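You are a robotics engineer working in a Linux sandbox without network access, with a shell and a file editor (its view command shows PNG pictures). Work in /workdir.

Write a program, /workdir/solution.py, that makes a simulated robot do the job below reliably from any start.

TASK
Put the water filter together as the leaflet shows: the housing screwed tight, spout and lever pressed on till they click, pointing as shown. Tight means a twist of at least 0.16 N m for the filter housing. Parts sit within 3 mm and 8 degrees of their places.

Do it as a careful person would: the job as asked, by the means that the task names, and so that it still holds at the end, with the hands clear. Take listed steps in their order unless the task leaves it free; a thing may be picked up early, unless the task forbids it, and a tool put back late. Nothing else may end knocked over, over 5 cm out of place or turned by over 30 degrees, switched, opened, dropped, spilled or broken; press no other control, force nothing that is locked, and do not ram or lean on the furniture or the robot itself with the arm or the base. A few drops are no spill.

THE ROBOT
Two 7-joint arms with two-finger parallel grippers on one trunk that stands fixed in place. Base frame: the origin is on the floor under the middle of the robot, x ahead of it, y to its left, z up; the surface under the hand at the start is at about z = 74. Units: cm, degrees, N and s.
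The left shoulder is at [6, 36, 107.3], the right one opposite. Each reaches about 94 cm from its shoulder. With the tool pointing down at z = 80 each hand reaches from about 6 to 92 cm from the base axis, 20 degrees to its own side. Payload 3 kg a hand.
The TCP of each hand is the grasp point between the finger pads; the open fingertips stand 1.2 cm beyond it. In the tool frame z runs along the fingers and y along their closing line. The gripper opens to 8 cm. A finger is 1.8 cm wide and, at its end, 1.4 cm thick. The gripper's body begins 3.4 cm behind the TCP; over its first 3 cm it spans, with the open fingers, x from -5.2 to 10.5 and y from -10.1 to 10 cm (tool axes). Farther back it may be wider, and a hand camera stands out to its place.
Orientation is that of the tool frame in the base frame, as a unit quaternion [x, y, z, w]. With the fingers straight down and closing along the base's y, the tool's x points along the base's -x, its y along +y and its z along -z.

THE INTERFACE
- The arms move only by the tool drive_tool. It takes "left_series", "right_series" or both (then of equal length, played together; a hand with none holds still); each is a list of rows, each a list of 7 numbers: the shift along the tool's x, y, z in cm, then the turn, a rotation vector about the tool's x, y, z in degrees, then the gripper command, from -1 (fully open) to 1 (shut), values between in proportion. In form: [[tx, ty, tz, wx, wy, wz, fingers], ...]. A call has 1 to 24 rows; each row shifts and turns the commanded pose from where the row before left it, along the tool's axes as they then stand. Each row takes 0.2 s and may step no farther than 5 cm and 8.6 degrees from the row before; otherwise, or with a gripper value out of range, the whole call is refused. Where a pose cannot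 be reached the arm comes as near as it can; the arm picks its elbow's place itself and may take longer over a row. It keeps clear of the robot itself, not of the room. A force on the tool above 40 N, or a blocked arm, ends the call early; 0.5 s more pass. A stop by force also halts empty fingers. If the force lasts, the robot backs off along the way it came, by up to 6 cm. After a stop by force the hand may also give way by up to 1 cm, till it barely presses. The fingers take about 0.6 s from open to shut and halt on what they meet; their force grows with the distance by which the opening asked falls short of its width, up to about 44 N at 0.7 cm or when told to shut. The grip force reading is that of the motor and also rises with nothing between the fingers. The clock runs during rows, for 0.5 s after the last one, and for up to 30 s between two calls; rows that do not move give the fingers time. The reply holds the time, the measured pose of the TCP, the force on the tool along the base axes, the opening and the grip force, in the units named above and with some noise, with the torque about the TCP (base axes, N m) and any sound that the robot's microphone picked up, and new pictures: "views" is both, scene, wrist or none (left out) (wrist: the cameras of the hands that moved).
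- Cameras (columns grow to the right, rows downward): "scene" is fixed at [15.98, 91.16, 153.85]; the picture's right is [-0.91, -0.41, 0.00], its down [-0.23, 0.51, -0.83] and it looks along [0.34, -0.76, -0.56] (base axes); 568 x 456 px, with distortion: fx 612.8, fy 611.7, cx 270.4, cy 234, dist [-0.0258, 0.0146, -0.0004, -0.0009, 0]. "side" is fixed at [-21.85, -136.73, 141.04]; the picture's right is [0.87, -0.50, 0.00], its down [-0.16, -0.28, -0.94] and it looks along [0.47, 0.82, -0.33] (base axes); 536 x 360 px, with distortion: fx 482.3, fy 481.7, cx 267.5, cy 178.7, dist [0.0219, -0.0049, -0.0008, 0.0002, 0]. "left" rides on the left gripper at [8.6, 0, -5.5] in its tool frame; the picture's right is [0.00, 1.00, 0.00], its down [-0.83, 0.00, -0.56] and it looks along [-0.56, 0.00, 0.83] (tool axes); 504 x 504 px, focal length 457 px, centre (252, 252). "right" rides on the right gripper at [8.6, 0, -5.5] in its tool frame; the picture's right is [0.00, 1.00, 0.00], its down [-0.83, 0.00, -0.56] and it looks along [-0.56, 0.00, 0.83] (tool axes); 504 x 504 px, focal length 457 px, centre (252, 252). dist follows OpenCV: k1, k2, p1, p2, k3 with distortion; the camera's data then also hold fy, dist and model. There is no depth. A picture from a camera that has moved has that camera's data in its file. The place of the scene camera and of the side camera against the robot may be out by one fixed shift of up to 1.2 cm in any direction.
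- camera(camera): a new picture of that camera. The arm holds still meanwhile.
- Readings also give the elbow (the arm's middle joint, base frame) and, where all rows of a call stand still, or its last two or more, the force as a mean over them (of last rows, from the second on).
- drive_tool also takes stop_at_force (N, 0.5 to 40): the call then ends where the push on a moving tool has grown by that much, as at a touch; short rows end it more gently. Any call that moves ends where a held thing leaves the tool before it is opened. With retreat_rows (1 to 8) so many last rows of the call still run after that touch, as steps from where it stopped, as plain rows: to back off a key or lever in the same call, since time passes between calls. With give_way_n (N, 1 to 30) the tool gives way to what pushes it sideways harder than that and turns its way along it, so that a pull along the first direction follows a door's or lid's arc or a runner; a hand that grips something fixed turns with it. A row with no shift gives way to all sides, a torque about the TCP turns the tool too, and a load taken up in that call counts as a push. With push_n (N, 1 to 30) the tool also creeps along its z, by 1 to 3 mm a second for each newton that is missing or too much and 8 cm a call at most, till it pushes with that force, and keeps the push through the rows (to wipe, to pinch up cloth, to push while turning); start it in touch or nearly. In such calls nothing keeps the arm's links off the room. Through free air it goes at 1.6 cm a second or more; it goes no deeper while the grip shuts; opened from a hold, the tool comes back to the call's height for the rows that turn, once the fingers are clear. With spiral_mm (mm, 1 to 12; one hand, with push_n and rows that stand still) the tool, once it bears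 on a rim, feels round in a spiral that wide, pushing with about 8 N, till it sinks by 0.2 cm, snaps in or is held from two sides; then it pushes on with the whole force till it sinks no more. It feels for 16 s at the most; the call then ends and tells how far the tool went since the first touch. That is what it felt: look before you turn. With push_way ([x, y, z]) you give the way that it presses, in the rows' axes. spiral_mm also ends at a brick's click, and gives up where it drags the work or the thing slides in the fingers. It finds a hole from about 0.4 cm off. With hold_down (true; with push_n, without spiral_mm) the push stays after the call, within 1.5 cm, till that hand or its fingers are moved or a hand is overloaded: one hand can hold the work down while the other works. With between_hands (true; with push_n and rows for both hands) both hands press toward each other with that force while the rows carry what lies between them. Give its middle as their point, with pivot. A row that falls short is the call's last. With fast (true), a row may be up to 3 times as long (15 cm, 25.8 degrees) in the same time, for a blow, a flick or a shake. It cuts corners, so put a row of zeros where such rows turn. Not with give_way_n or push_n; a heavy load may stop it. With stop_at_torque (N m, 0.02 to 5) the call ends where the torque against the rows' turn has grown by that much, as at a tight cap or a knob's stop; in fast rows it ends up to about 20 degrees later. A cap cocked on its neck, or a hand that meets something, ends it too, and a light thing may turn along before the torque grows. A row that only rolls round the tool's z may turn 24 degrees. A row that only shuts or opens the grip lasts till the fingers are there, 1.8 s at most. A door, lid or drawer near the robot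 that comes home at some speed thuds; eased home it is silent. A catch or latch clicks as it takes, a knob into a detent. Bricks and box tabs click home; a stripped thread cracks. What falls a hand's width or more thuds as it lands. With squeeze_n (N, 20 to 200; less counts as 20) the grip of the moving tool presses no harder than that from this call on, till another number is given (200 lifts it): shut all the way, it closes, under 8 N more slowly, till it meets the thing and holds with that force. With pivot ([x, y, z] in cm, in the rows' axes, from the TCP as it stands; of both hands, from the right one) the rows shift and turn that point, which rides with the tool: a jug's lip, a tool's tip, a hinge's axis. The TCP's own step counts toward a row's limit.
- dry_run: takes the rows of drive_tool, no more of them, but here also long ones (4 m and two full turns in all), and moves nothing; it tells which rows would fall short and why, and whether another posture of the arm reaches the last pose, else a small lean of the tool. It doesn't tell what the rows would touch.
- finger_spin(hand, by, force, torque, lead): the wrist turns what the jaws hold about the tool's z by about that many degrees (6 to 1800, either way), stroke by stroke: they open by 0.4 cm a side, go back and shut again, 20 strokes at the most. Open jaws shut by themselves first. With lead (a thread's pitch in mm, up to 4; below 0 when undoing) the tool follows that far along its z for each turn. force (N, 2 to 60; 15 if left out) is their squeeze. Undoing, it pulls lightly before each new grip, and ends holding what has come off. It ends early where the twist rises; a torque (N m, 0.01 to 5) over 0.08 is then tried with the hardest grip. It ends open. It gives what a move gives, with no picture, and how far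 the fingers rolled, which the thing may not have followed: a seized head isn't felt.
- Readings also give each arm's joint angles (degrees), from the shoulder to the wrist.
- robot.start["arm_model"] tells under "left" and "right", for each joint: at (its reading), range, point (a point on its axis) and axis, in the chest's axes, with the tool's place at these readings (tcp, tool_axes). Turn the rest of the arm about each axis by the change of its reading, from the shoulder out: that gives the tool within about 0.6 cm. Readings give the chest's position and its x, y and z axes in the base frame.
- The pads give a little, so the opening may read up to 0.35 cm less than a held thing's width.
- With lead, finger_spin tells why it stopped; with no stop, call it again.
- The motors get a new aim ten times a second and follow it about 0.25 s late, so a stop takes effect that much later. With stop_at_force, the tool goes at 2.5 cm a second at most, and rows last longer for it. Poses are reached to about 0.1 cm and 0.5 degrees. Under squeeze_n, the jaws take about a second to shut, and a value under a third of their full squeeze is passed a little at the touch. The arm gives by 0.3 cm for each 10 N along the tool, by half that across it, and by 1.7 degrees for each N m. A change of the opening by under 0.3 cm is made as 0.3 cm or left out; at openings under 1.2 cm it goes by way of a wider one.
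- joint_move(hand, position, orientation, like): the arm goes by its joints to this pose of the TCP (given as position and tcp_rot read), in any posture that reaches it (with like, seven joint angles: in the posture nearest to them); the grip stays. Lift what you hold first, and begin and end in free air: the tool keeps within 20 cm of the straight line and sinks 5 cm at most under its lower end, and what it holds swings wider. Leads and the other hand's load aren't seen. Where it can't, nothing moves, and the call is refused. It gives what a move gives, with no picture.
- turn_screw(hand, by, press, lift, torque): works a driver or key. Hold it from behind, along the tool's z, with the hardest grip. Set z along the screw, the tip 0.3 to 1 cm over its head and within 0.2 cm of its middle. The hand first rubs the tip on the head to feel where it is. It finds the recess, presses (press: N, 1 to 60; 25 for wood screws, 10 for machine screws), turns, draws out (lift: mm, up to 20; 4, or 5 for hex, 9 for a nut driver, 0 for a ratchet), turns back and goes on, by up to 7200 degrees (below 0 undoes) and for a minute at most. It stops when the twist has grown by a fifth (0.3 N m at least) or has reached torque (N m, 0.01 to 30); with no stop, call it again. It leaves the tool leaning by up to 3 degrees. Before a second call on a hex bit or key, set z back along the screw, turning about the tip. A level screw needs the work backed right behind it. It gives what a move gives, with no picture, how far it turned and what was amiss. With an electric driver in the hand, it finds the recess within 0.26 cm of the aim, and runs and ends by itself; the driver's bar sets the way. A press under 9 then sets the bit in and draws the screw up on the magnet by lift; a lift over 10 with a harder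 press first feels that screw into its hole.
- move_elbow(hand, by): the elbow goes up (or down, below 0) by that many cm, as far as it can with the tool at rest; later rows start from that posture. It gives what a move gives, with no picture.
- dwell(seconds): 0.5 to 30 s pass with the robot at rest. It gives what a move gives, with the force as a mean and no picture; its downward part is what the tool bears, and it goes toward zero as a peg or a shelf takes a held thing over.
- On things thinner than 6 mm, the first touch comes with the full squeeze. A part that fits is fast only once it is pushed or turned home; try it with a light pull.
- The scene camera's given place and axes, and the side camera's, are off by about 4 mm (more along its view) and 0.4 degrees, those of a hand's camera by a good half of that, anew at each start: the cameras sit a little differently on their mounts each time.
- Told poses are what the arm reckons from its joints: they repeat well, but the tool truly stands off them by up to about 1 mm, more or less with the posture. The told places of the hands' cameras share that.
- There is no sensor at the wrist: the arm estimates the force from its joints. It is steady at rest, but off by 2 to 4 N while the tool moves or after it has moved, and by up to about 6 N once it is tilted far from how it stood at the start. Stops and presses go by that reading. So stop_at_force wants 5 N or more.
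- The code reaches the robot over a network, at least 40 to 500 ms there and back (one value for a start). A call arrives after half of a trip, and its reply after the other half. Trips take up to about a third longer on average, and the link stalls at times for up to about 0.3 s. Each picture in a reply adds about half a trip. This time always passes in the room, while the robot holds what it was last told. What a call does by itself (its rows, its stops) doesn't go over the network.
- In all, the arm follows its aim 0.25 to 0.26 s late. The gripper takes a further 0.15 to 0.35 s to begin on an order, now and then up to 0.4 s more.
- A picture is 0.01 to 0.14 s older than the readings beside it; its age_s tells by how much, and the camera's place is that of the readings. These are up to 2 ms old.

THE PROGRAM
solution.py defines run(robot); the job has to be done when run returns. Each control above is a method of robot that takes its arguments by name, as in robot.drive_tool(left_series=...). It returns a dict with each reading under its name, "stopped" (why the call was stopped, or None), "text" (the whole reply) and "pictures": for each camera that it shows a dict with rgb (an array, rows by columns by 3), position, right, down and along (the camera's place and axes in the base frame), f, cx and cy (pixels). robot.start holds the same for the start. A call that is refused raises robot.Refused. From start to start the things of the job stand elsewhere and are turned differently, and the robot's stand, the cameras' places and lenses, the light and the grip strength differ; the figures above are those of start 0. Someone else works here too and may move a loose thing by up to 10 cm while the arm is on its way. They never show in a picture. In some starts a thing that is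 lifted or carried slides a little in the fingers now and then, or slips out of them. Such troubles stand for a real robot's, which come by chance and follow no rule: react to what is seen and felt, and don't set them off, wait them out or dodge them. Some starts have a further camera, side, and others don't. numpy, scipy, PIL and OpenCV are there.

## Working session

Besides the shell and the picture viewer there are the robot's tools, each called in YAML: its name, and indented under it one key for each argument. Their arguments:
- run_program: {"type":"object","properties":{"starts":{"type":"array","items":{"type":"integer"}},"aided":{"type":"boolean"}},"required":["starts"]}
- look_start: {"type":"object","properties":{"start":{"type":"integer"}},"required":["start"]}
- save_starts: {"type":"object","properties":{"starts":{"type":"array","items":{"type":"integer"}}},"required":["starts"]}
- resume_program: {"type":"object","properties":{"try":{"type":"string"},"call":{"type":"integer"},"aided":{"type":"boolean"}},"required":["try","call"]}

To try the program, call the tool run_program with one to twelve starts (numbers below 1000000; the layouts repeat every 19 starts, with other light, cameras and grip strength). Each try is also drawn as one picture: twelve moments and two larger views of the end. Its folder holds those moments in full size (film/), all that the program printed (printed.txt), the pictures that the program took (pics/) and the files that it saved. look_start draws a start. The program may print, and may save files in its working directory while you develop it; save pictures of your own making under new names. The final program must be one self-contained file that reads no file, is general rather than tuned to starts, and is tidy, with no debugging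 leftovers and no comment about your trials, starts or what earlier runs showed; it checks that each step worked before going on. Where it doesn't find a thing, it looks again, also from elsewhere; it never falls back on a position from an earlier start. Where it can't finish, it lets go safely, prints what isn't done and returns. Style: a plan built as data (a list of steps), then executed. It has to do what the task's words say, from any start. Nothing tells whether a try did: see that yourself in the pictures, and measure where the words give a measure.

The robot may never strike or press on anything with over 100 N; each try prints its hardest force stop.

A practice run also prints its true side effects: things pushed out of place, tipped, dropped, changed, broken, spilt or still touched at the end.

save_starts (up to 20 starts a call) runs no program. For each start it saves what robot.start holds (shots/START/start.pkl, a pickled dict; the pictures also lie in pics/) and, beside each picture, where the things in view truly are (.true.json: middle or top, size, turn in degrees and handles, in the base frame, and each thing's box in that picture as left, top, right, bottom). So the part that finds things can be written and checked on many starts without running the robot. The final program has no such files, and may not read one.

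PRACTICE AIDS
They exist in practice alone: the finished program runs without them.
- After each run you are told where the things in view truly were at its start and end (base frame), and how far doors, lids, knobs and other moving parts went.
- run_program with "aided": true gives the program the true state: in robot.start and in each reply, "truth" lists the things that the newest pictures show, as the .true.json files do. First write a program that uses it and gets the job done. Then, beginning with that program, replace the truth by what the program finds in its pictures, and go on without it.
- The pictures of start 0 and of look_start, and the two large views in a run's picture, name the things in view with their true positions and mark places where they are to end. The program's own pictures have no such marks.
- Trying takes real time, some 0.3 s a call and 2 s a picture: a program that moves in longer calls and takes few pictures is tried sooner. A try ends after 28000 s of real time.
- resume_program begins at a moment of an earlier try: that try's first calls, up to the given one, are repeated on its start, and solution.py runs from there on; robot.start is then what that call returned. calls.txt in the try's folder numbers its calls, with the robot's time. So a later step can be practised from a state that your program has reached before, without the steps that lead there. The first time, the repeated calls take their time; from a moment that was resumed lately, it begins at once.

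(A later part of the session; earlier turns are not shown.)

```bash
cd /workdir/dev; cat src/i_job.py
```

```text
# ---------------------------------------------------------------- the plan

class Put(NamedTuple):
    """Putting one part in its place."""
    part: str
    seat: np.ndarray        # the part's pose in the frame of what it goes on
    grips: list
    equals: list            # turns after which the part is the same
    looks: tuple            # heights over the seat at which part and seat are compared; nothing touches above the last
    lower_to: float = 0.0   # height over the seat to which it must go without force
    clicks: bool = False    # whether it is then pressed home, or let go
    on: str = "base"
    centre_on: str = None   # a seated part whose top guides this one
    squeeze: float = 9.0    # how far the jaws are asked to shut beyond the part's width

    @property
    def let_go_at(self):
        return 0.0 if self.clicks else self.lower_to

    def __str__(self):
        return f"press the {self.part} on till it clicks" if self.clicks else f"put the {self.part} on"


class Tighten(NamedTuple):
    """Screwing a part down by its knob, pressing on it so that the base does not turn along."""
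    part: str
    knob: Grip
    pitch: float            # cm a turn
    travel: float           # cm from where the thread takes to where the part bears
    push: float             # N
    twist: float            # N m

    def __str__(self):
        return f"screw the {self.part} tight"


SPINS = [turn(Z, spin) for spin in range(0, 360, 15)]


def either_way_up(height):
    return SPINS + [shift(z=height) @ UPSIDE_DOWN @ spin for spin in SPINS]


PLAN = [
    Put("seal", POST @ shift(z=2.6),
        grips(SEAL, 1.05, 2.6) + grips(SEAL, 1.4, 2.6, tilts=(-45,), for_seating=False),
        either_way_up(1.2), looks=(5.3, 3.7), lower_to=1.45, squeeze=0.35),
    Put("cartridge", POST @ shift(z=3.8),
        grips(CARTRIDGE, 4.2, 3.4) + grips(CARTRIDGE, 5.9, 3.4, tilts=(-45, -50), for_seating=False),
        either_way_up(7.3), looks=(4.2, 2.5)),
    Put("sleeve", POST @ shift(z=2.6),
        grips(SLEEVE, 5.4, 5.0) + grips(SLEEVE, 6.8, 5.0, tilts=(-45, -55), for_seating=False),
        either_way_up(8.4), looks=(10.8, 9.0), centre_on="cartridge"),
    Put("stopper", POST @ shift(z=10.1), grips(STOPPER, 2.4, 1.8), SPINS, looks=(3.6, 1.6), centre_on="cartridge"),
    Put("housing", POST @ shift(z=3.4),
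        grips(HOUSING, 12.2, 3.8)
        + grips(HOUSING, 12.35, 3.8, tilts=(-45, -55, -65, -78, -90), for_seating=False, depth=0.5)
        + grips(HOUSING, 12.35, 3.8, tilts=(45, 55, 65), for_seating=False, depth=0.5, cost=0.7),
        SPINS, looks=(11.2, 1.1)),
    Tighten("housing", first(grips(HOUSING, 12.4, 3.8)), pitch=0.3, travel=0.75, push=16, twist=0.3),
    Put("spout", SOCKET @ shift(z=3.1),
        grips(SPOUT, 8.4, 0.9, tilts=(0, -6, 6, -12, 12))
        + grips(SPOUT, 8.4, 0.9, spins=(-15, 15, 165, 195), tilts=(0, -12, 12), cost=2.0),
        [UPRIGHT], looks=(4.0, 2.1), lower_to=0.25, clicks=True),
    Put("lever", STEM @ shift(z=3.15),
        grips(LEVER, 1.35, 2.5, spins=range(0, 360, 6), tilts=(-35, -30, -25, 0, 15, 20, 25, 30)),
        [UPRIGHT], looks=(3.8, 1.6), lower_to=0.75, clicks=True),
]

STATIONS = [[(side, x, y * sign, pitch) for side, sign in (("left", 1), ("right", -1)) for x, y, pitch in places]
            for places in ([(34, 33, 20), (34, 6, 20), (52, 16, 14)], [(30, 18, 8), (44, 42, 10), (58, 4, 4), (58, 30, 8)])]
LIFT = 2.2
FOUND = 1.1


def station(x, y, pitch, height=50.0):
    """The tool pose that holds the camera over a point of the table, pitched forward."""
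    return shift(x, y, TABLE + height) @ turn(Y, -pitch) @ DOWN @ turn(Z, 90) @ inverse(CAMERA)


# ---------------------------------------------------------------- carrying it out

class Job:
    def __init__(self, robot):
        self.arms = {side: Arm(robot, side) for side in ("left", "right")}
        self.things, self.seated, self.unsure = {}, [], set(KINDS)
        self.leaflets, self.clutter, self.top, self.sought = [], np.zeros((0, 3)), None, None
        self.turned = 0.0

    # -- knowing where things are

    def others(self, *names):
        return [thing for name, thing in self.things.items() if name not in names]

    def room(self, *without):
        return Room(self.others(*without) + self.leaflets, self.clutter)

    def note(self, name, thing):
        """Record where a thing is. What is seated rides with the base."""
        if name == "base" and self.seated:
            motion = thing.pose @ inverse(self.things["base"].pose)
            self.things.update({part: self.things[part].moved(motion) for part in self.seated})
        self.things[name] = thing
        self.unsure.discard(name)

    def survey(self, stations):
        """Look over the whole table with both hands."""
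        views = []
        for side, *place in stations:
            arm = self.use(self.arms[side])
            self.swing(arm, station(*place))
            views.append(arm.look())
        search = Search(views, [])
        self.top = search.table_top()
        self.leaflets = search.leaflets(self.top)
        search.account_for(*self.leaflets)
        self.recognise(search, self.top)
        self.clutter = search.clutter(self.top)

    def recognise(self, search, area):
        """Check the things that the views should show, and search the area for those that are missing."""
        loose = [name for name in KINDS if name not in self.seated]
        for name in loose:
            thing = self.things.get(name)
            if thing is not None and any(view.shows(view.project(thing.hull)).mean() > 0.8 for view in search.views):
                score, seen = Search(search.views, self.others(name)).judge(thing)
                self.unsure.add(name)
                if score > FOUND:
                    self.note(name, seen)
        search.account_for(*self.others(*self.unsure))
        for name in [name for name in loose if name in self.unsure]:
            score, thing = 0.0, None
            if name == "spout" and "stand" in self.things:
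                score, thing = search.judge(Thing(SPOUT, self.things["stand"].pose @ IN_STAND))
            if score < FOUND:
                score, thing = search.find(KINDS[name], area)
            if score > FOUND:
                self.note(name, thing)
                search.account_for(thing)

    def look_for(self, name):
        """Look from above round where the thing was last, then over the whole table, then from other places."""
        self.sought = name
        if name in self.things:
            x, y, _ = self.things[name].middle
            arm = self.use(self.holder or self.arms["left" if y > 0 else "right"])
            views = []
            for side in (-7, 7):
                self.swing(arm, station(np.clip(x - 14, 30, 58), y + side, 16, 44))
                views.append(arm.look())
            near = np.hypot(GROUND[..., 0] - x, GROUND[..., 1] - y) < 25
            self.recognise(Search(views, self.leaflets), self.top & near)
        for stations in STATIONS:
            if name in self.unsure:
                self.survey(stations)
        if name in self.unsure:
            raise Trouble(f"the {name} is not to be seen")

    # -- getting about

    @property
    def holder(self):
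        return next((arm for arm in self.arms.values() if arm.load), None)

    def use(self, arm):
        """Get the other arm out of this one's way."""
        for other in self.arms.values():
            if other is not arm and distance(other.aim, other.park) > 3:
                self.swing(other, other.park)
        return arm

    def swing(self, arm, goal):
        """Go to the goal by the joints, high above everything."""
        if self.top is None and arm.aim[2, 3] < CRUISE + 9:
            arm.line(at_level(arm.aim, CRUISE + 10))
        up, down, joints = way_by_joints(arm, goal, self.room())
        arm.follow(up)
        arm.jump(down[0], joints)
        arm.follow(down[1:])

    def carry_to(self, arm, place):
        """Bring what the arm holds to the place, low over the table if it can be."""
        goal = place @ inverse(arm.load.pose)
        path = way_by_rows(self.use(arm), goal, self.room())
        if path is None:
            self.swing(arm, goal)
        else:
            arm.follow(path)

    def stops(self, name, here):
        """Poses in which a part can stand by itself, the nearest first."""
        if name == "spout":
            yield from [self.things["stand"].pose @ STAND_HOLE @ turn(Z, yaw) for yaw in range(0, 360, 30)]
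            return
        kind = KINDS[name]
        inland = cv2.distanceTransform(self.top.astype(np.uint8), cv2.DIST_L2, 3) * CELL > 8
        spots = GROUND[::8, ::8][inland[::8, ::8]]
        spots = spots[np.argsort(np.linalg.norm(spots - here, axis=1))]
        taken = np.vstack([self.room(name).points, self.clutter])[:, :2]
        rest = resting(kind.shape, UPRIGHT)[0]
        needed = np.abs(carry(rest, kind.shape.hull)[:, :2]).max() + 3.5
        for spot in spots[:120]:
            if np.linalg.norm(taken - spot[:2], axis=1).min() > needed:
                yield from [frame(spot) @ turn(Z, yaw) @ rest for yaw in range(0, 1 if kind.round else 360, 60)]

    # -- taking a part

    def take(self, step, leg):
        """Go to the part, look at it from close by, grip it and lift it a little."""
        arm, name, grip = self.use(leg.arm), step.part, leg.grip
        self.swing(arm, raised(leg.start @ grip.tool, LOOK_FROM))
        arm.grip = grip
        arm.let_go()
        search = Search([arm.look()], self.others(name))
        score, thing = search.judge(Thing(KINDS[name].shape, leg.start), np.array([0.3, 0.3, 0.02, 0.2, 0.2, 3.0]))
        if not KINDS[name].round:
            score, thing = search.judge_turn(thing)
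        self.unsure.add(name)
        if score < (0.8 if name == self.sought else 1.05):
            raise Trouble(f"the {name} is not where it was")
        tool = thing.pose @ grip.tool
        tool = raised(tool, max(TABLE + 0.12 - lowest(tool, hand(arm.width))[0], 0))
        arm.line(raised(tool, LOOK_FROM - 2.5))
        if arm.feel_to(tool, 8, 0.25) > 0.3:
            raise Trouble(f"the hand met something on its way to the {name}")
        arm.close_on(name, step.squeeze)
        self.note(name, thing)
        del self.things[name]
        load = Thing(rubber_seal(arm.width + 0.04) if name == "seal" else thing.shape, inverse(arm.aim) @ thing.pose)
        arm.load = load.moved(shift(y=-carry(load.pose, carry(grip.tool, PAD_MIDDLE * Z))[1]))
        if name == "spout" and lean(thing.pose) < 10:
            self.draw_from_stand(step, arm)
        else:
            arm.line(raised(arm.aim, LIFT), stride=0.75)
            self.see_load(arm, arm.look())

    def draw_from_stand(self, step, arm):
        """Set the spout upright in its hole, so that it does not jam, and see that the stand stays behind."""
        peg = carry(arm.held.pose, 0.7 * Z)
        upright = frame(peg - 0.7 * Z) @ turn(Z, heading(arm.held.pose)) @ inverse(arm.load.pose)
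        arm.follow(between(arm.aim, upright, swing=1.0) + between(upright, raised(upright, LIFT), stride=0.4))
        view = arm.look()
        self.see_load(arm, view)
        if "stand" in self.things:
            search = Search([view], self.others("stand") + [arm.held])
            stays, comes = [search.judge(self.things["stand"].moved(shift(z=z))) for z in (0, LIFT)]
            if comes[0] > stays[0]:
                arm.feel_to(upright, 6)
                self.release(step, arm)
                raise Trouble("the stand came up with the spout")
            self.note("stand", stays[1])

    def see_load(self, arm, view):
        """Find how the part sits in the fingers now: as before, or slid or swung in them."""
        hinge, search = arm.aim @ shift(z=PAD_MIDDLE), Search([view], self.others())
        score, kept = search.judge(arm.held, np.array([0.06, 0.02, 0.01, 0.5, 0.7, 1.5]), hinge)
        loose = np.array([0.25, 0.03, 0.3, 0.6, 5.0, 2.0])
        better, slid = max([search.judge(arm.held.moved(shift(z=-drop)), loose, hinge) for drop in (0, 0.8, 1.6, 2.4)],
                           key=first)
        if better > score + 0.08 and (distance(slid.pose, kept.pose) > 0.4 or better > score + 0.25):
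            score, kept = better, slid
        arm.load = kept.moved(inverse(arm.aim))
        return score

    # -- putting it down

    def seat_of(self, step):
        seat = self.things[step.on].pose @ step.seat
        if step.centre_on:
            guide = self.things[step.centre_on]
            seat[:2, 3] = carry(guide.pose, guide.shape.hull[:, 2].max() * Z)[:2]
        return seat

    def see_support(self, name, view, others, doubt):
        """Find the base or the stand in a close view."""
        thing, support = fit(self.things[name], [view], self.others(name) + others,
                             np.array([doubt, doubt, 0, 0, 0, 5 * doubt]))
        if support < 0.3:
            self.unsure.add(name)
            raise Trouble(f"the {name} is not where it was")
        self.note(name, thing)

    def tool_for(self, step, arm, place):
        """The tool pose that puts the held part at the place, with no needless turn of a round one."""
        if KINDS[step.part].round:
            place = place @ turn(Z, -heading(inverse(arm.held.pose) @ place))
        return place @ inverse(arm.load.pose)

    def release(self, step, arm):
        self.note(step.part, Thing(KINDS[step.part].shape, arm.held.pose))
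        arm.let_go()
        arm.line(raised(arm.aim, LOOK_FROM), stride=1.5)

    def set_down(self, step, leg):
        """Stand the part at a stop and let go of it."""
        arm = leg.arm
        if step.part == "spout":
            self.insert(step._replace(on="stand", seat=inverse(self.things["stand"].pose) @ leg.end, lower_to=0.1), leg)
        else:
            self.carry_to(arm, raised(leg.end, 2.0))
            self.see_load(arm, arm.look())
            tool = self.tool_for(step, arm, leg.end)
            arm.line(raised(tool, 1.2))
            arm.feel_to(raised(tool, -0.3), 5, 0.12)
        self.release(step, arm)

    def line_up(self, step, arm):
        """Compare part and seat in pictures from lower and lower, till the part is right above it."""
        for number, height in enumerate(step.looks + step.looks[-1:] * 2):
            if number:
                tool = raised(self.tool_for(step, arm, self.seat_of(step)), height)
                arm.line(at_level(tool, max(tool[2, 3], arm.aim[2, 3] - 0.5)))
                if arm.aim[2, 3] > tool[2, 3] + 0.05 and arm.feel_to(tool, 6, 0.25) > 0.3:
                    raise Trouble(f"the {step.part} met something above its seat")
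            view = arm.look()
            self.see_support(step.on, view, [arm.held], 0.12 if number else 0.35)
            self.see_load(arm, view)
            miss = carry(inverse(self.seat_of(step)), arm.held.pose[:3, 3])[:2]
            if number and np.linalg.norm(miss) < 0.1 and lean(arm.held.pose) < 1.0:
                return

    def insert(self, step, leg):
        """Carry the part over its seat, line it up and lower it, feeling for the way in if it meets a rim."""
        arm = leg.arm
        self.carry_to(arm, raised(leg.end, step.looks[0] - step.let_go_at))
        self.line_up(step, arm)
        tool = self.tool_for(step, arm, self.seat_of(step))
        arm.line(raised(tool, step.looks[-1] - 0.1))
        if arm.feel_to(raised(tool, step.lower_to), 6, 0.15) > 0.3:
            arm.feel_for_hole()
        if arm.aim[2, 3] > tool[2, 3] + step.lower_to + 0.3:
            raise Trouble(f"the {step.part} does not go down to its seat")

    def click(self, step, arm):
        for force in (26, 34):
            if not arm.heard:
                arm.play([raised(arm.aim, -0.08 * k) for k in range(1, 25)], stop_at_force=force)
        if not arm.heard:
            raise Trouble(f"the {step.part} does not click")

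    def seat(self, step, leg):
        """Put the part on its seat, let go and look whether it sits there."""
        arm, name = leg.arm, step.part
        arm.heard = ""
        self.insert(step, leg)
        if step.clicks:
            self.click(step, arm)
        self.release(step, arm)
        self.things[name] = Thing(KINDS[name].shape, self.seat_of(step))
        self.seated.append(name)
        self.check_seat(name, arm.look(), 0.2)

    def check_seat(self, name, view, doubt):
        self.see_support("base", view, [], doubt)
        search = Search([view], [])
        score, thing = search.judge(self.things[name], np.array([0.08, 0.08, 0.15, 0.5, 0.5, 3.0]))
        if not KINDS[name].round:
            score, thing = search.judge_turn(thing)
        self.note(name, thing)

    def put(self, step):
        """Do what the part needs next: look for it, take it, or put it down. True once it is seated."""
        name, arm = step.part, self.holder
        if self.unsure & {"base", name}:
            self.look_for(min(self.unsure & {"base", name}))
        elif name not in self.seated:
            here = arm.held if arm else self.things[name]
            leg = plan_leg(list(self.arms.values()), step, here.pose, raised(self.seat_of(step), step.let_go_at),
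                           self.stops(name, here.middle), self.room(name))
            (self.take if not arm else self.seat if leg.to_seat else self.set_down)(step, leg)
        return name in self.seated

    # -- screwing

    def knob_of(self, step, arm):
        """The tool pose on the knob of the part as far as it is screwed down, with the wrist as it stands."""
        seat = next(other.seat for other in PLAN if other.part == step.part)
        tool = raised(self.things["base"].pose @ seat, -step.pitch * self.turned / 360) @ step.knob.tool
        return tool @ turn(Z, heading(inverse(tool) @ arm.aim))

    def grip_anew(self, step, arm):
        """Turn the open hand back as far as the wrist goes, clear of the part, and grip the knob."""
        arm.line(raised(self.knob_of(step, arm), 0.5))
        arm.roll(arm.chain.low[6] + 12 - arm.joints[6], 22)
        arm.line(self.knob_of(step, arm))
        arm.close_on(step.part)

    def tighten(self, step):
        """Turn the part in strokes, slowly near the end, till two strokes in a row meet the twist."""
        if "base" in self.unsure:
            self.look_for("base")
        part = self.things[step.part]
        arm = min(self.arms.values(), key=lambda arm: distance(arm.aim, part.pose))
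        arm.grip = step.knob
        if distance(arm.aim, raised(self.knob_of(step, arm), LOOK_FROM)) > 3:
            leg = best_leg(*[Reach([arm], part.pose, SPINS, [step.knob], self.room(step.part))] * 2, [step.knob])
            self.swing(self.use(arm), raised(leg.start @ step.knob.tool, LOOK_FROM))
            arm.let_go()
            self.see_support("base", arm.look(), [], 0.35)
        self.grip_anew(step, arm)
        expected, firm_strokes = 360 * step.travel / step.pitch, 0
        while firm_strokes < 2:
            if self.turned > expected + 400:
                raise Trouble(f"the {step.part} does not get tight")
            if arm.chain.high[6] - arm.joints[6] < 30:
                arm.play([raised(arm.aim, 0.05 * step.push * (firm_strokes == 0))])
                arm.let_go()
                arm.aim = arm.pose
                self.grip_anew(step, arm)
            free_run, before = expected - 140 - self.turned, arm.joints[6]
            rate, stroke = (2, 20) if firm_strokes else (4, 80) if free_run < 30 else (10, min(free_run, 200))
            stopped = arm.roll(min(stroke, arm.chain.high[6] - 8 - before), rate, wait=4,
                               push_n=step.push, stop_at_torque=step.twist)
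            self.turned += arm.joints[6] - before
            firm_strokes = firm_strokes + 1 if stopped else 0
        arm.let_go()
        arm.line(raised(arm.aim, LOOK_FROM), stride=1.5)
        self.things[step.part] = part.moved(shift(z=-step.travel))
        self.check_seat(step.part, arm.look(), 0.5)
        return True

    # -- going through the plan

    def recover(self, step, trouble):
        """Note what has become unsure, and back off upward."""
        if isinstance(trouble, Dropped):
            self.things[step.part], self.holder.load = Thing(KINDS[step.part].shape, self.holder.held.pose), None
            self.unsure.add(step.part)
        for arm in self.arms.values():
            if arm.aim[2, 3] < CRUISE:
                if arm.grip and not arm.load:
                    arm.let_go()
                arm.line(raised(arm.aim, 4), stride=1.5)

    def do(self, step):
        work, troubles = self.put if isinstance(step, Put) else self.tighten, 0
        while True:
            try:
                if work(step):
                    return
            except Trouble as trouble:
                troubles += 1
                if troubles > 6:
                    raise
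                self.recover(step, trouble)


def run(robot):
    job = Job(robot)
    job.survey(STATIONS[0])
    for step in PLAN:
        job.do(step)
    for arm in job.arms.values():
        job.use(arm)
```

```bash
cd /workdir/dev; cat src/a_geometry.py src/b_solids.py src/c_chain.py src/d_parts.py
```

```text
import functools
import itertools
from typing import NamedTuple

import cv2
import numpy as np
from scipy.spatial.transform import Rotation

X, Y, Z = np.eye(3)


def first(items):
    return items[0]


def unit(v):
    v = np.asarray(v, float)
    return v / np.maximum(np.linalg.norm(v, axis=-1, keepdims=True), 1e-12)


def frame(position=(0, 0, 0), rotation=np.eye(3)):
    pose = np.eye(4)
    pose[:3, :3], pose[:3, 3] = rotation, position
    return pose


def shift(x=0.0, y=0.0, z=0.0):
    return frame((x, y, z))


def turn(axis, degrees):
    return frame(rotation=Rotation.from_rotvec(np.radians(degrees) * np.asarray(axis, float)).as_matrix())


def inverse(pose):
    return frame(-pose[:3, :3].T @ pose[:3, 3], pose[:3, :3].T)


def carry(pose, points):
    """The points of a frame, in the frame that it stands in."""
    return np.asarray(points, float) @ pose[:3, :3].T + pose[:3, 3]


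def raised(pose, height):
    return shift(z=height) @ pose


def at_level(pose, z):
    return raised(pose, z - pose[2, 3])


def rotation_between(start, end):
    """Rotation vector in degrees, in the axes of start."""
    return np.degrees(Rotation.from_matrix(start[:3, :3].T @ end[:3, :3]).as_rotvec())


def distance(a, b):
    return float(np.linalg.norm(a[:3, 3] - b[:3, 3]))


def angle(a, b):
    return float(np.linalg.norm(rotation_between(a, b)))


def wrap(degrees):
    return (degrees + 180) % 360 - 180


def heading(pose):
    return float(np.degrees(np.arctan2(pose[1, 0], pose[0, 0])))


def lean(pose):
    """Degrees between the z of the pose and straight up."""
    return float(np.degrees(np.arccos(np.clip(pose[2, 2], -1, 1))))


def between(start, end, spin=0.0, stride=4.0, swing=7.5):
    """Poses on the straight way from start to end, `spin` degrees of the turn being about the vertical."""
    rest = rotation_between(start, turn(Z, -spin) @ end)
    count = int(max(np.ceil(distance(start, end) / stride), np.ceil((abs(spin) + np.linalg.norm(rest)) / swing), 1))
    return [frame(start[:3, 3] + (end[:3, 3] - start[:3, 3]) * part,
                  (turn(Z, spin * part) @ start @ turn(rest, part))[:3, :3])
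            for part in np.arange(1, count + 1) / count]


def spin_between(start, end):
    """The part of the turn from start to end that is about the vertical, in degrees."""
    q = Rotation.from_matrix(end[:3, :3] @ start[:3, :3].T).as_quat()
    return float(wrap(2 * np.degrees(np.arctan2(q[2], q[3]))))


DOWN = turn(Y, 180)


# ---------------------------------------------------------------- solids

def spread(low, high, spacing):
    return np.linspace(low, high, int(np.ceil(abs(high - low) / spacing)) + 1)


def along(corners, spacing, least=2):
    """Evenly spaced points on a line through the corners, and its direction at each."""
    corners = np.asarray(corners, float)
    run = np.r_[0, np.cumsum(np.linalg.norm(np.diff(corners, axis=0), axis=1))]
    count = max(int(run[-1] / spacing), least)
    at = (np.arange(count) + 0.5) * run[-1] / count
    before, points, after = [np.column_stack([np.interp(at + step, run, c) for c in corners.T])
                             for step in (-0.02, 0.0, 0.02)]
    return points, unit(after - before)


class Solid:
    """A cylinder along the z of the frame `at`; a `core` stretches it into a box with rounded corners."""

    def __init__(self, radius, low, high, paint=None, bore=0.0, lead_in=0.0, bevel=(0.0, 0.0), core=(0.0, 0.0),
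                 at=np.eye(4), rims=True):
        self.radius, self.low, self.high, self.paint = radius, low, high, paint
        self.bore, self.lead_in, self.bevel, self.core, self.at, self.has_rims = bore, lead_in, bevel, core, at, rims
        self.back = np.linalg.inv(at)
        self.profile = sorted({(radius - bevel[0], low), (radius, low + bevel[0]),
                               (radius, high - bevel[1]), (radius - bevel[1], high)})
        self.hull = np.vstack([self.ring(r, z, 22.5) for r, z in self.profile])
        self.mouth = self.ring(bore, high, 22.5)

    def ring(self, radius, z, step=7.5):
        """The corners of a closed level outline."""
        arc = np.radians(np.arange(0, 91, step))
        corners = [(sx * self.core[0] + radius * np.cos(a), sy * self.core[1] + radius * np.sin(a), z)
                   for k, (sx, sy) in enumerate([(1, 1), (-1, 1), (-1, -1), (1, -1)]) for a in arc + k * np.pi / 2]
        return carry(self.at, corners + corners[:1])

    def gap(self, points):
        """How far the points are outside the solid."""
        p = carry(self.back, points)
        x, y, z = np.abs(p[..., 0]) - self.core[0], np.abs(p[..., 1]) - self.core[1], p[..., 2]
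        r = np.hypot(np.maximum(x, 0), np.maximum(y, 0)) + np.minimum(np.maximum(x, y), 0)
        side, end = r - self.radius, np.maximum(self.low - z, z - self.high)
        if self.bore:
            side = np.maximum(side, self.bore + np.clip(end + self.lead_in, 0, self.lead_in) - r)
        gap = np.hypot(np.maximum(side, 0), np.maximum(end, 0)) + np.minimum(np.maximum(side, end), 0)
        if any(self.bevel):
            corner = np.maximum(self.low - z + self.bevel[0], z - self.high + self.bevel[1])
            gap = np.maximum(gap, (r - self.radius + corner) * 0.707)
        return gap

    def skin(self, spacing):
        reach = np.add(self.core, self.radius)
        grid = np.stack(np.meshgrid(*[spread(-r, r, spacing) for r in reach], [self.low, self.high]), -1)
        faces = carry(self.at, grid.reshape(-1, 3))
        walls = [along(self.ring(self.radius, z), spacing, 6)[0] for z in spread(self.low, self.high, spacing)]
        return np.vstack(walls + [faces[self.gap(faces) < 0.01]])

    def hides(self, points, eye):
        """Which of the points the solid hides from the eye."""
        ways = unit(eye - points)
        p, w = carry(self.back, points), ways @ self.back[:3, :3].T + 1e-9
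        x, y = np.add(self.core, self.radius)
        cuts = (np.array([[[-x, -y, self.low]], [[x, y, self.high]]]) - p) / w
        enter = np.maximum(cuts.min(0).max(1), 0.1)
        leave = np.minimum(cuts.max(0).min(1), np.linalg.norm(eye - points, axis=1))
        hit = enter < leave
        depths = np.linspace(enter[hit], leave[hit], 16)[..., None]
        hit[hit] = self.gap(points[hit] + depths * ways[hit]).min(0) < -0.012
        return hit

    def rims(self):
        mouths = {(self.bore + self.lead_in - depth, z + way * depth)
                  for z, way in ((self.low, 1), (self.high, -1)) for depth in (0, self.lead_in) if self.bore}
        return [along(self.ring(r, z), 0.3, 28) for r, z in self.profile + sorted(mouths) if self.has_rims]

    def edges(self, eye):
        """The rims, and the two lines at which the wall turns away from the eye."""
        x, y, _ = carry(self.back, eye)
        wall = carry(self.back, self.ring(self.radius, 0))
        bearings = wrap(np.degrees(np.arctan2(y - wall[:, 1], x - wall[:, 0]) - np.arctan2(y, x)))
        if np.ptp(bearings) > 170:
            return self.rims
        ends = np.outer([self.low + self.bevel[0], self.high - self.bevel[1]], Z)
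        sides = wall[[bearings.argmin(), bearings.argmax()]]
        return self.rims + [along(carry(self.at, side + ends), 0.25, 1) for side in sides]


def box(low, high, paint=None, corner=0.0, at=np.eye(4), **more):
    middle, half = np.add(low, high) / 2, np.subtract(high, low) / 2
    return Solid(corner, low[2], high[2], paint, core=tuple(half[:2] - corner), at=at @ shift(*middle[:2]), **more)


def rod(start, end, radius, paint=None):
    way = np.subtract(end, start)
    rotation = Rotation.align_vectors([way], [Z])[0].as_matrix()
    return Solid(radius, 0, np.linalg.norm(way), paint, at=frame(start, rotation), rims=False)


class Shape:
    """A rigid body made of solids."""

    def __init__(self, solids, spacing=0.6):
        self.solids, self.spacing = solids, spacing
        self.hull = np.vstack([solid.hull for solid in solids])
        bulk = [np.prod(np.add(solid.core, solid.radius)) * (solid.high - solid.low) for solid in solids]
        self.middle = np.average([solid.hull.mean(0) for solid in solids], axis=0, weights=bulk)

    def skin(self):
        return np.vstack([solid.skin(self.spacing) for solid in self.solids])

    def gap(self, points):
        return np.min([solid.gap(points) for solid in self.solids], axis=0)

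    def edges(self, eye):
        points, ways = zip(*[edge for solid in self.solids for edge in solid.edges(eye)])
        return np.vstack(points), np.vstack(ways)


class Thing(NamedTuple):
    """A shape at a pose."""
    shape: Shape
    pose: np.ndarray

    @property
    def middle(self):
        return carry(self.pose, self.shape.middle)

    @property
    def hull(self):
        return carry(self.pose, self.shape.hull)

    @property
    def skin(self):
        return carry(self.pose, self.shape.skin)

    def moved(self, motion):
        return Thing(self.shape, motion @ self.pose)

    def gap(self, points):
        return self.shape.gap(carry(inverse(self.pose), points))

    def hides(self, points, eye):
        back = inverse(self.pose)
        points, eye = carry(back, points), carry(back, eye)
        return np.any([solid.hides(points, eye) for solid in self.shape.solids if solid.paint != "glass"], axis=0)


# ---------------------------------------------------------------- the hand

CAMERA = shift(8.56, 0, -5.43) @ turn(Y, -34.2) @ turn(Z, 90)
PAD_MIDDLE = 0.3

PALM = Shape([
    box((-2.0, -10.2, -5.5), (2.0, 10.2, -3.4)),
    box((-2.5, -10.4, -8.0), (2.5, 10.4, -5.5), corner=1.0),
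    box((-3.2, -10.6, -12.5), (3.2, 10.6, -8.0), corner=2.5),
    box((-5.3, -1.8, -8.3), (-2.0, 1.8, -4.3)),
    box((-1.45, -1.35, -2.8), (1.45, 1.35, 0.0), at=CAMERA),
    rod((9.0, 0, -6.9), (2.5, 0, -9.8), 0.7),
    Solid(4.8, -27.0, -10.0),
    box((0, -3.2, -15.0), (9.4, 3.2, -10.8), at=turn(Z, 135)),
], spacing=2.0)


class Fingers(Shape):
    """Both fingers at an opening. Their edges are the straight ones of the dark pads."""

    PAD_EDGES = np.array([[(0.672, 0.186, 1.148), (0.685, 0.836, 1.154)],
                          [(0.806, 0.936, 0.999), (0.835, 0.928, -0.301)],
                          [(0.754, 0.793, -0.503), (-0.796, 0.785, -0.514)],
                          [(-0.937, 0.104, -0.445), (-0.928, 0.708, -0.466)],
                          [(-0.917, 0.004, -0.309), (-0.893, -0.008, 0.189)]])

    def __init__(self, opening):
        half = self.half = opening / 2
        pad = (-0.9, half, -0.5), (0.9, half + 1.45, 1.2)
        root = (-1.05, half + 0.8, -3.5), (1.05, half + 2.6, -0.5)
        super().__init__([box(*corners, at=turn(Z, side)) for corners in (pad, root) for side in (0, 180)])

    def edges(self, eye):
        points, ways = zip(*[along((line + self.half * Y) * (1, side, 1), 1.0, 12)
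                             for line in self.PAD_EDGES for side in (1, -1)])
        return np.vstack(points), np.vstack(ways)


def hand(opening):
    return [Thing(PALM, np.eye(4)), Thing(Fingers(opening), np.eye(4))]


# ---------------------------------------------------------------- arm kinematics

class Chain:
    """The joints of one arm. All methods take a batch of postures or poses."""

    EASY = np.array([0.0, 10.0, 8.0, 110.0, 0.0, 60.0, -45.0])
    PULL = np.array([0.0, 0.0, 1.0, 0.0, 0.3, 0.0, 0.0])

    def __init__(self, model, chest):
        self.at = np.array(model["at"], float)
        self.low, self.high = np.array(model["range"], float).T
        self.points = carry(chest, model["point"])
        self.axes = unit(np.array(model["axis"]) @ chest[:3, :3].T)
        self.tool = chest @ frame(model["tcp"], np.array(model["tool_axes"]).T)
        self.shoulder = self.points[0]

    def forward(self, joints):
        """Tool poses, and a point and the direction of each joint's axis."""
        moved = np.tile(np.eye(4), (len(joints), 1, 1))
        points, axes = [], []
        for k, change in enumerate(np.radians(joints - self.at).T):
            points.append(moved[:, :3, :3] @ self.points[k] + moved[:, :3, 3])
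            axes.append(moved[:, :3, :3] @ self.axes[k])
            cross = np.cross(np.eye(3), self.axes[k])
            step = np.tile(np.eye(4), (len(joints), 1, 1))
            step[:, :3, :3] += np.multiply.outer(np.sin(change), cross)
            step[:, :3, :3] += np.multiply.outer(1 - np.cos(change), cross @ cross)
            step[:, :3, 3] = self.points[k] - step[:, :3, :3] @ self.points[k]
            moved = moved @ step
        return moved @ self.tool, np.stack(points, 1), np.stack(axes, 1)

    def solve(self, poses, joints, steps, pull=0.0):
        """Move the postures toward the poses. Gives them, and how many degrees each has to spare."""
        for _ in range(steps):
            tool, points, axes = self.forward(joints)
            twist = Rotation.from_matrix(poses[:, :3, :3] @ tool[:, :3, :3].transpose(0, 2, 1)).as_rotvec()
            error = np.hstack([(poses[:, :3, 3] - tool[:, :3, 3]) / 30, twist])
            rate = np.concatenate([np.cross(axes, tool[:, None, :3, 3] - points) / 30, axes], 2).transpose(0, 2, 1)
            wish = np.radians(pull * self.PULL * (self.EASY - joints))[..., None]
            damped = rate @ rate.transpose(0, 2, 1) + 2e-3 * np.eye(6)
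            change = wish + rate.transpose(0, 2, 1) @ np.linalg.solve(damped, error[..., None] - rate @ wish)
            change = np.degrees(change[..., 0])
            change /= np.maximum(np.abs(change).max(1, keepdims=True) / 25, 1)
            joints = np.clip(joints + change, self.low, self.high)
        spare = np.minimum(joints - self.low, self.high - joints)
        spare[:, 3] = np.minimum(joints[:, 3] - 32, 2 * (self.high[3] - joints[:, 3]))
        return joints, np.where(np.linalg.norm(error, axis=1) < 0.02, spare.min(1), -90.0)

    def postures(self, poses):
        """The elbow-up posture for each pose, and its degrees to spare."""
        poses = np.asarray(poses)
        joints = np.tile(self.EASY, (len(poses), 1))
        reach = poses[:, :3, 3] - 20 * poses[:, :3, 2] - self.shoulder
        joints[:, 0] = np.degrees(np.arctan2(reach[:, 1], reach[:, 0])) * np.sign(self.axes[0][2])
        tool, _, axes = self.forward(joints)
        left_over = Rotation.from_matrix(poses[:, :3, :3] @ tool[:, :3, :3].transpose(0, 2, 1)).as_quat()
        roll = 2 * np.degrees(np.arctan2((left_over[:, :3] * axes[:, 6]).sum(1), left_over[:, 3]))
        joints[:, 6] = np.clip(joints[:, 6] + wrap(roll), self.low[6], self.high[6])
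        joints, _ = self.solve(poses, joints, 14, pull=0.4)
        return self.solve(poses, joints, 3)

    def follow(self, path, joints):
        """The postures along a path from the given one, and the least degrees to spare at each."""
        postures, spares, joints = [], [], np.array([joints], float)
        for pose in path:
            joints, spare = self.solve(pose[None], joints, 3)
            postures.append(joints[0])
            spares.append(spare[0])
        return np.array(postures), np.array(spares)

    def balls(self, joints):
        """Centres of balls that cover the forearm and the wrist, in each posture."""
        _, points, axes = self.forward(joints)
        elbow, wrist = points[:, 3], points[:, 5]
        along = [wrist + (elbow - wrist) * part for part in (0.0, 0.2, 0.4, 0.6, 0.8, 1.0)]
        return np.stack(along + [wrist + side * axes[:, 5] for side in (-5.0, 5.0)], 1)


# ---------------------------------------------------------------- the parts, each standing as it does in the filter

TABLE = 74.0
POST, SOCKET, STEM = shift(-3.3, 0), shift(5.2, 1.8), shift(4.5, -2.6)
ARCH = [(2.7 - 2.7 * np.cos(a), 0, 8.6 + 2.7 * np.sin(a)) for a in np.radians(np.arange(0, 181, 15))] + [(5.4, 0, 7.3)]


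def rubber_seal(width):
    """The seal, squeezed to a width along its y."""
    return Shape([Solid(1.3, 0, 1.2, "red", bore=0.63, lead_in=0.11, bevel=(0.11, 0.11),
                        at=np.diag([1, width / 2.6, 1, 1]))])


BASE = Shape([
    box((-8.4, -5.3, 0), (8.4, 5.3, 2.6), "pale", corner=4.9, bevel=(0.2, 0.4)),
    Solid(3.1, 2.6, 3.8, "pale", bore=2.75, bevel=(0, 0.13), at=POST),
    Solid(0.6, 2.6, 5.8, "pale", bevel=(0, 0.14), at=POST),
    Solid(1.11, 2.6, 4.6, "pale", bore=0.52, lead_in=0.1, bevel=(0, 0.1), at=SOCKET),
    Solid(0.8, 2.6, 3.1, "pale", bevel=(0, 0.06), at=STEM),
    Solid(0.3, 3.1, 3.97, "pale", bevel=(0, 0.05), at=STEM),
    rod((-3.3, 5.3, 1.2), (-3.3, 7.1, 1.2), 0.3, "pale")])
SEAL = rubber_seal(2.6)
CARTRIDGE = Shape([Solid(1.7, 0, 7.3, "dark", bore=0.64, lead_in=0.13, bevel=(0.13, 0.13))])
SLEEVE = Shape([Solid(2.51, 0, 8.4, "pale", bore=1.75, lead_in=0.08, bevel=(0.09, 0.09))])
STOPPER = Shape([Solid(0.55, 0, 1.0, "blue"), Solid(2.4, 1.0, 1.35, "blue"),
                 Solid(0.9, 1.35, 2.6, "blue", bevel=(0, 0.1))])
HOUSING = Shape([Solid(3.6, 0, 1.4, "blue", bore=3.19, bevel=(0.08, 0.08)), Solid(3.51, 1.4, 10.6, "glass", bore=3.2),
                 Solid(3.28, 10.6, 11.1, "glass"), Solid(1.92, 11.1, 12.93, "blue")])
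SPOUT = Shape([Solid(0.5, 0, 1.6, "chrome"), Solid(0.95, 1.6, 3.1, "chrome"), rod((0, 0, 3.1), ARCH[0], 0.45, "chrome")]
              + [rod(a, b, 0.45, "chrome") for a, b in zip(ARCH, ARCH[1:])])
LEVER = Shape([Solid(1.25, 0, 1.8, "blue", bevel=(0.07, 0.08)),
               box((-0.3, 0.7, 1.0), (0.3, 1.7, 3.35), "blue", corner=0.13, at=turn(X, 90), rims=False)])
STAND = Shape([box((-7, -3, 0), (7, 3, 1.1), "wood")]
              + [Solid(1.3, 1.1, 2.7, "wood", bore=0.6, at=shift(x)) for x in (2.0, -4.3)])
LEAFLET = Shape([box((0, -22, 0), (10, 22, 30.5), "pale", at=turn(Y, 30))], spacing=1.5)

STAND_HOLE = shift(2.0, 0, 1.37)
IN_STAND = STAND_HOLE @ turn(Y, 3)


def resting(shape, *turns):
    """The poses in which a shape lies on the table after each of the turns, its middle over the origin."""
    return [shift(*-carry(pose, shape.middle)[:2], -carry(pose, shape.hull)[:, 2].min()) @ pose for pose in turns]


class Kind(NamedTuple):
    """What a thing looks like and how it can lie. Round things are the same after any turn about their z."""
    name: str
    shape: Shape
    paint: str
    tips: list
    round: bool = False


UPRIGHT, LYING, UPSIDE_DOWN = np.eye(4), turn(Y, 90), turn(Y, 180)
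KINDS = {kind.name: kind for kind in [
    Kind("base", BASE, "pale", [UPRIGHT]),
    Kind("housing", HOUSING, "glass", [LYING, UPRIGHT], True),
    Kind("stand", STAND, "wood", [UPRIGHT]),
    Kind("sleeve", SLEEVE, "pale", [UPRIGHT, LYING], True),
    Kind("cartridge", CARTRIDGE, "dark", [UPRIGHT, LYING], True),
    Kind("stopper", STOPPER, "blue", [UPRIGHT, turn(Y, 27), UPSIDE_DOWN, turn(Y, 141)], True),
    Kind("lever", LEVER, "blue", [UPRIGHT, UPSIDE_DOWN]),
    Kind("seal", SEAL, "red", [UPRIGHT, LYING], True),
    Kind("spout", SPOUT, "chrome", [turn(X, 90), turn(X, -90)]),
]}
```

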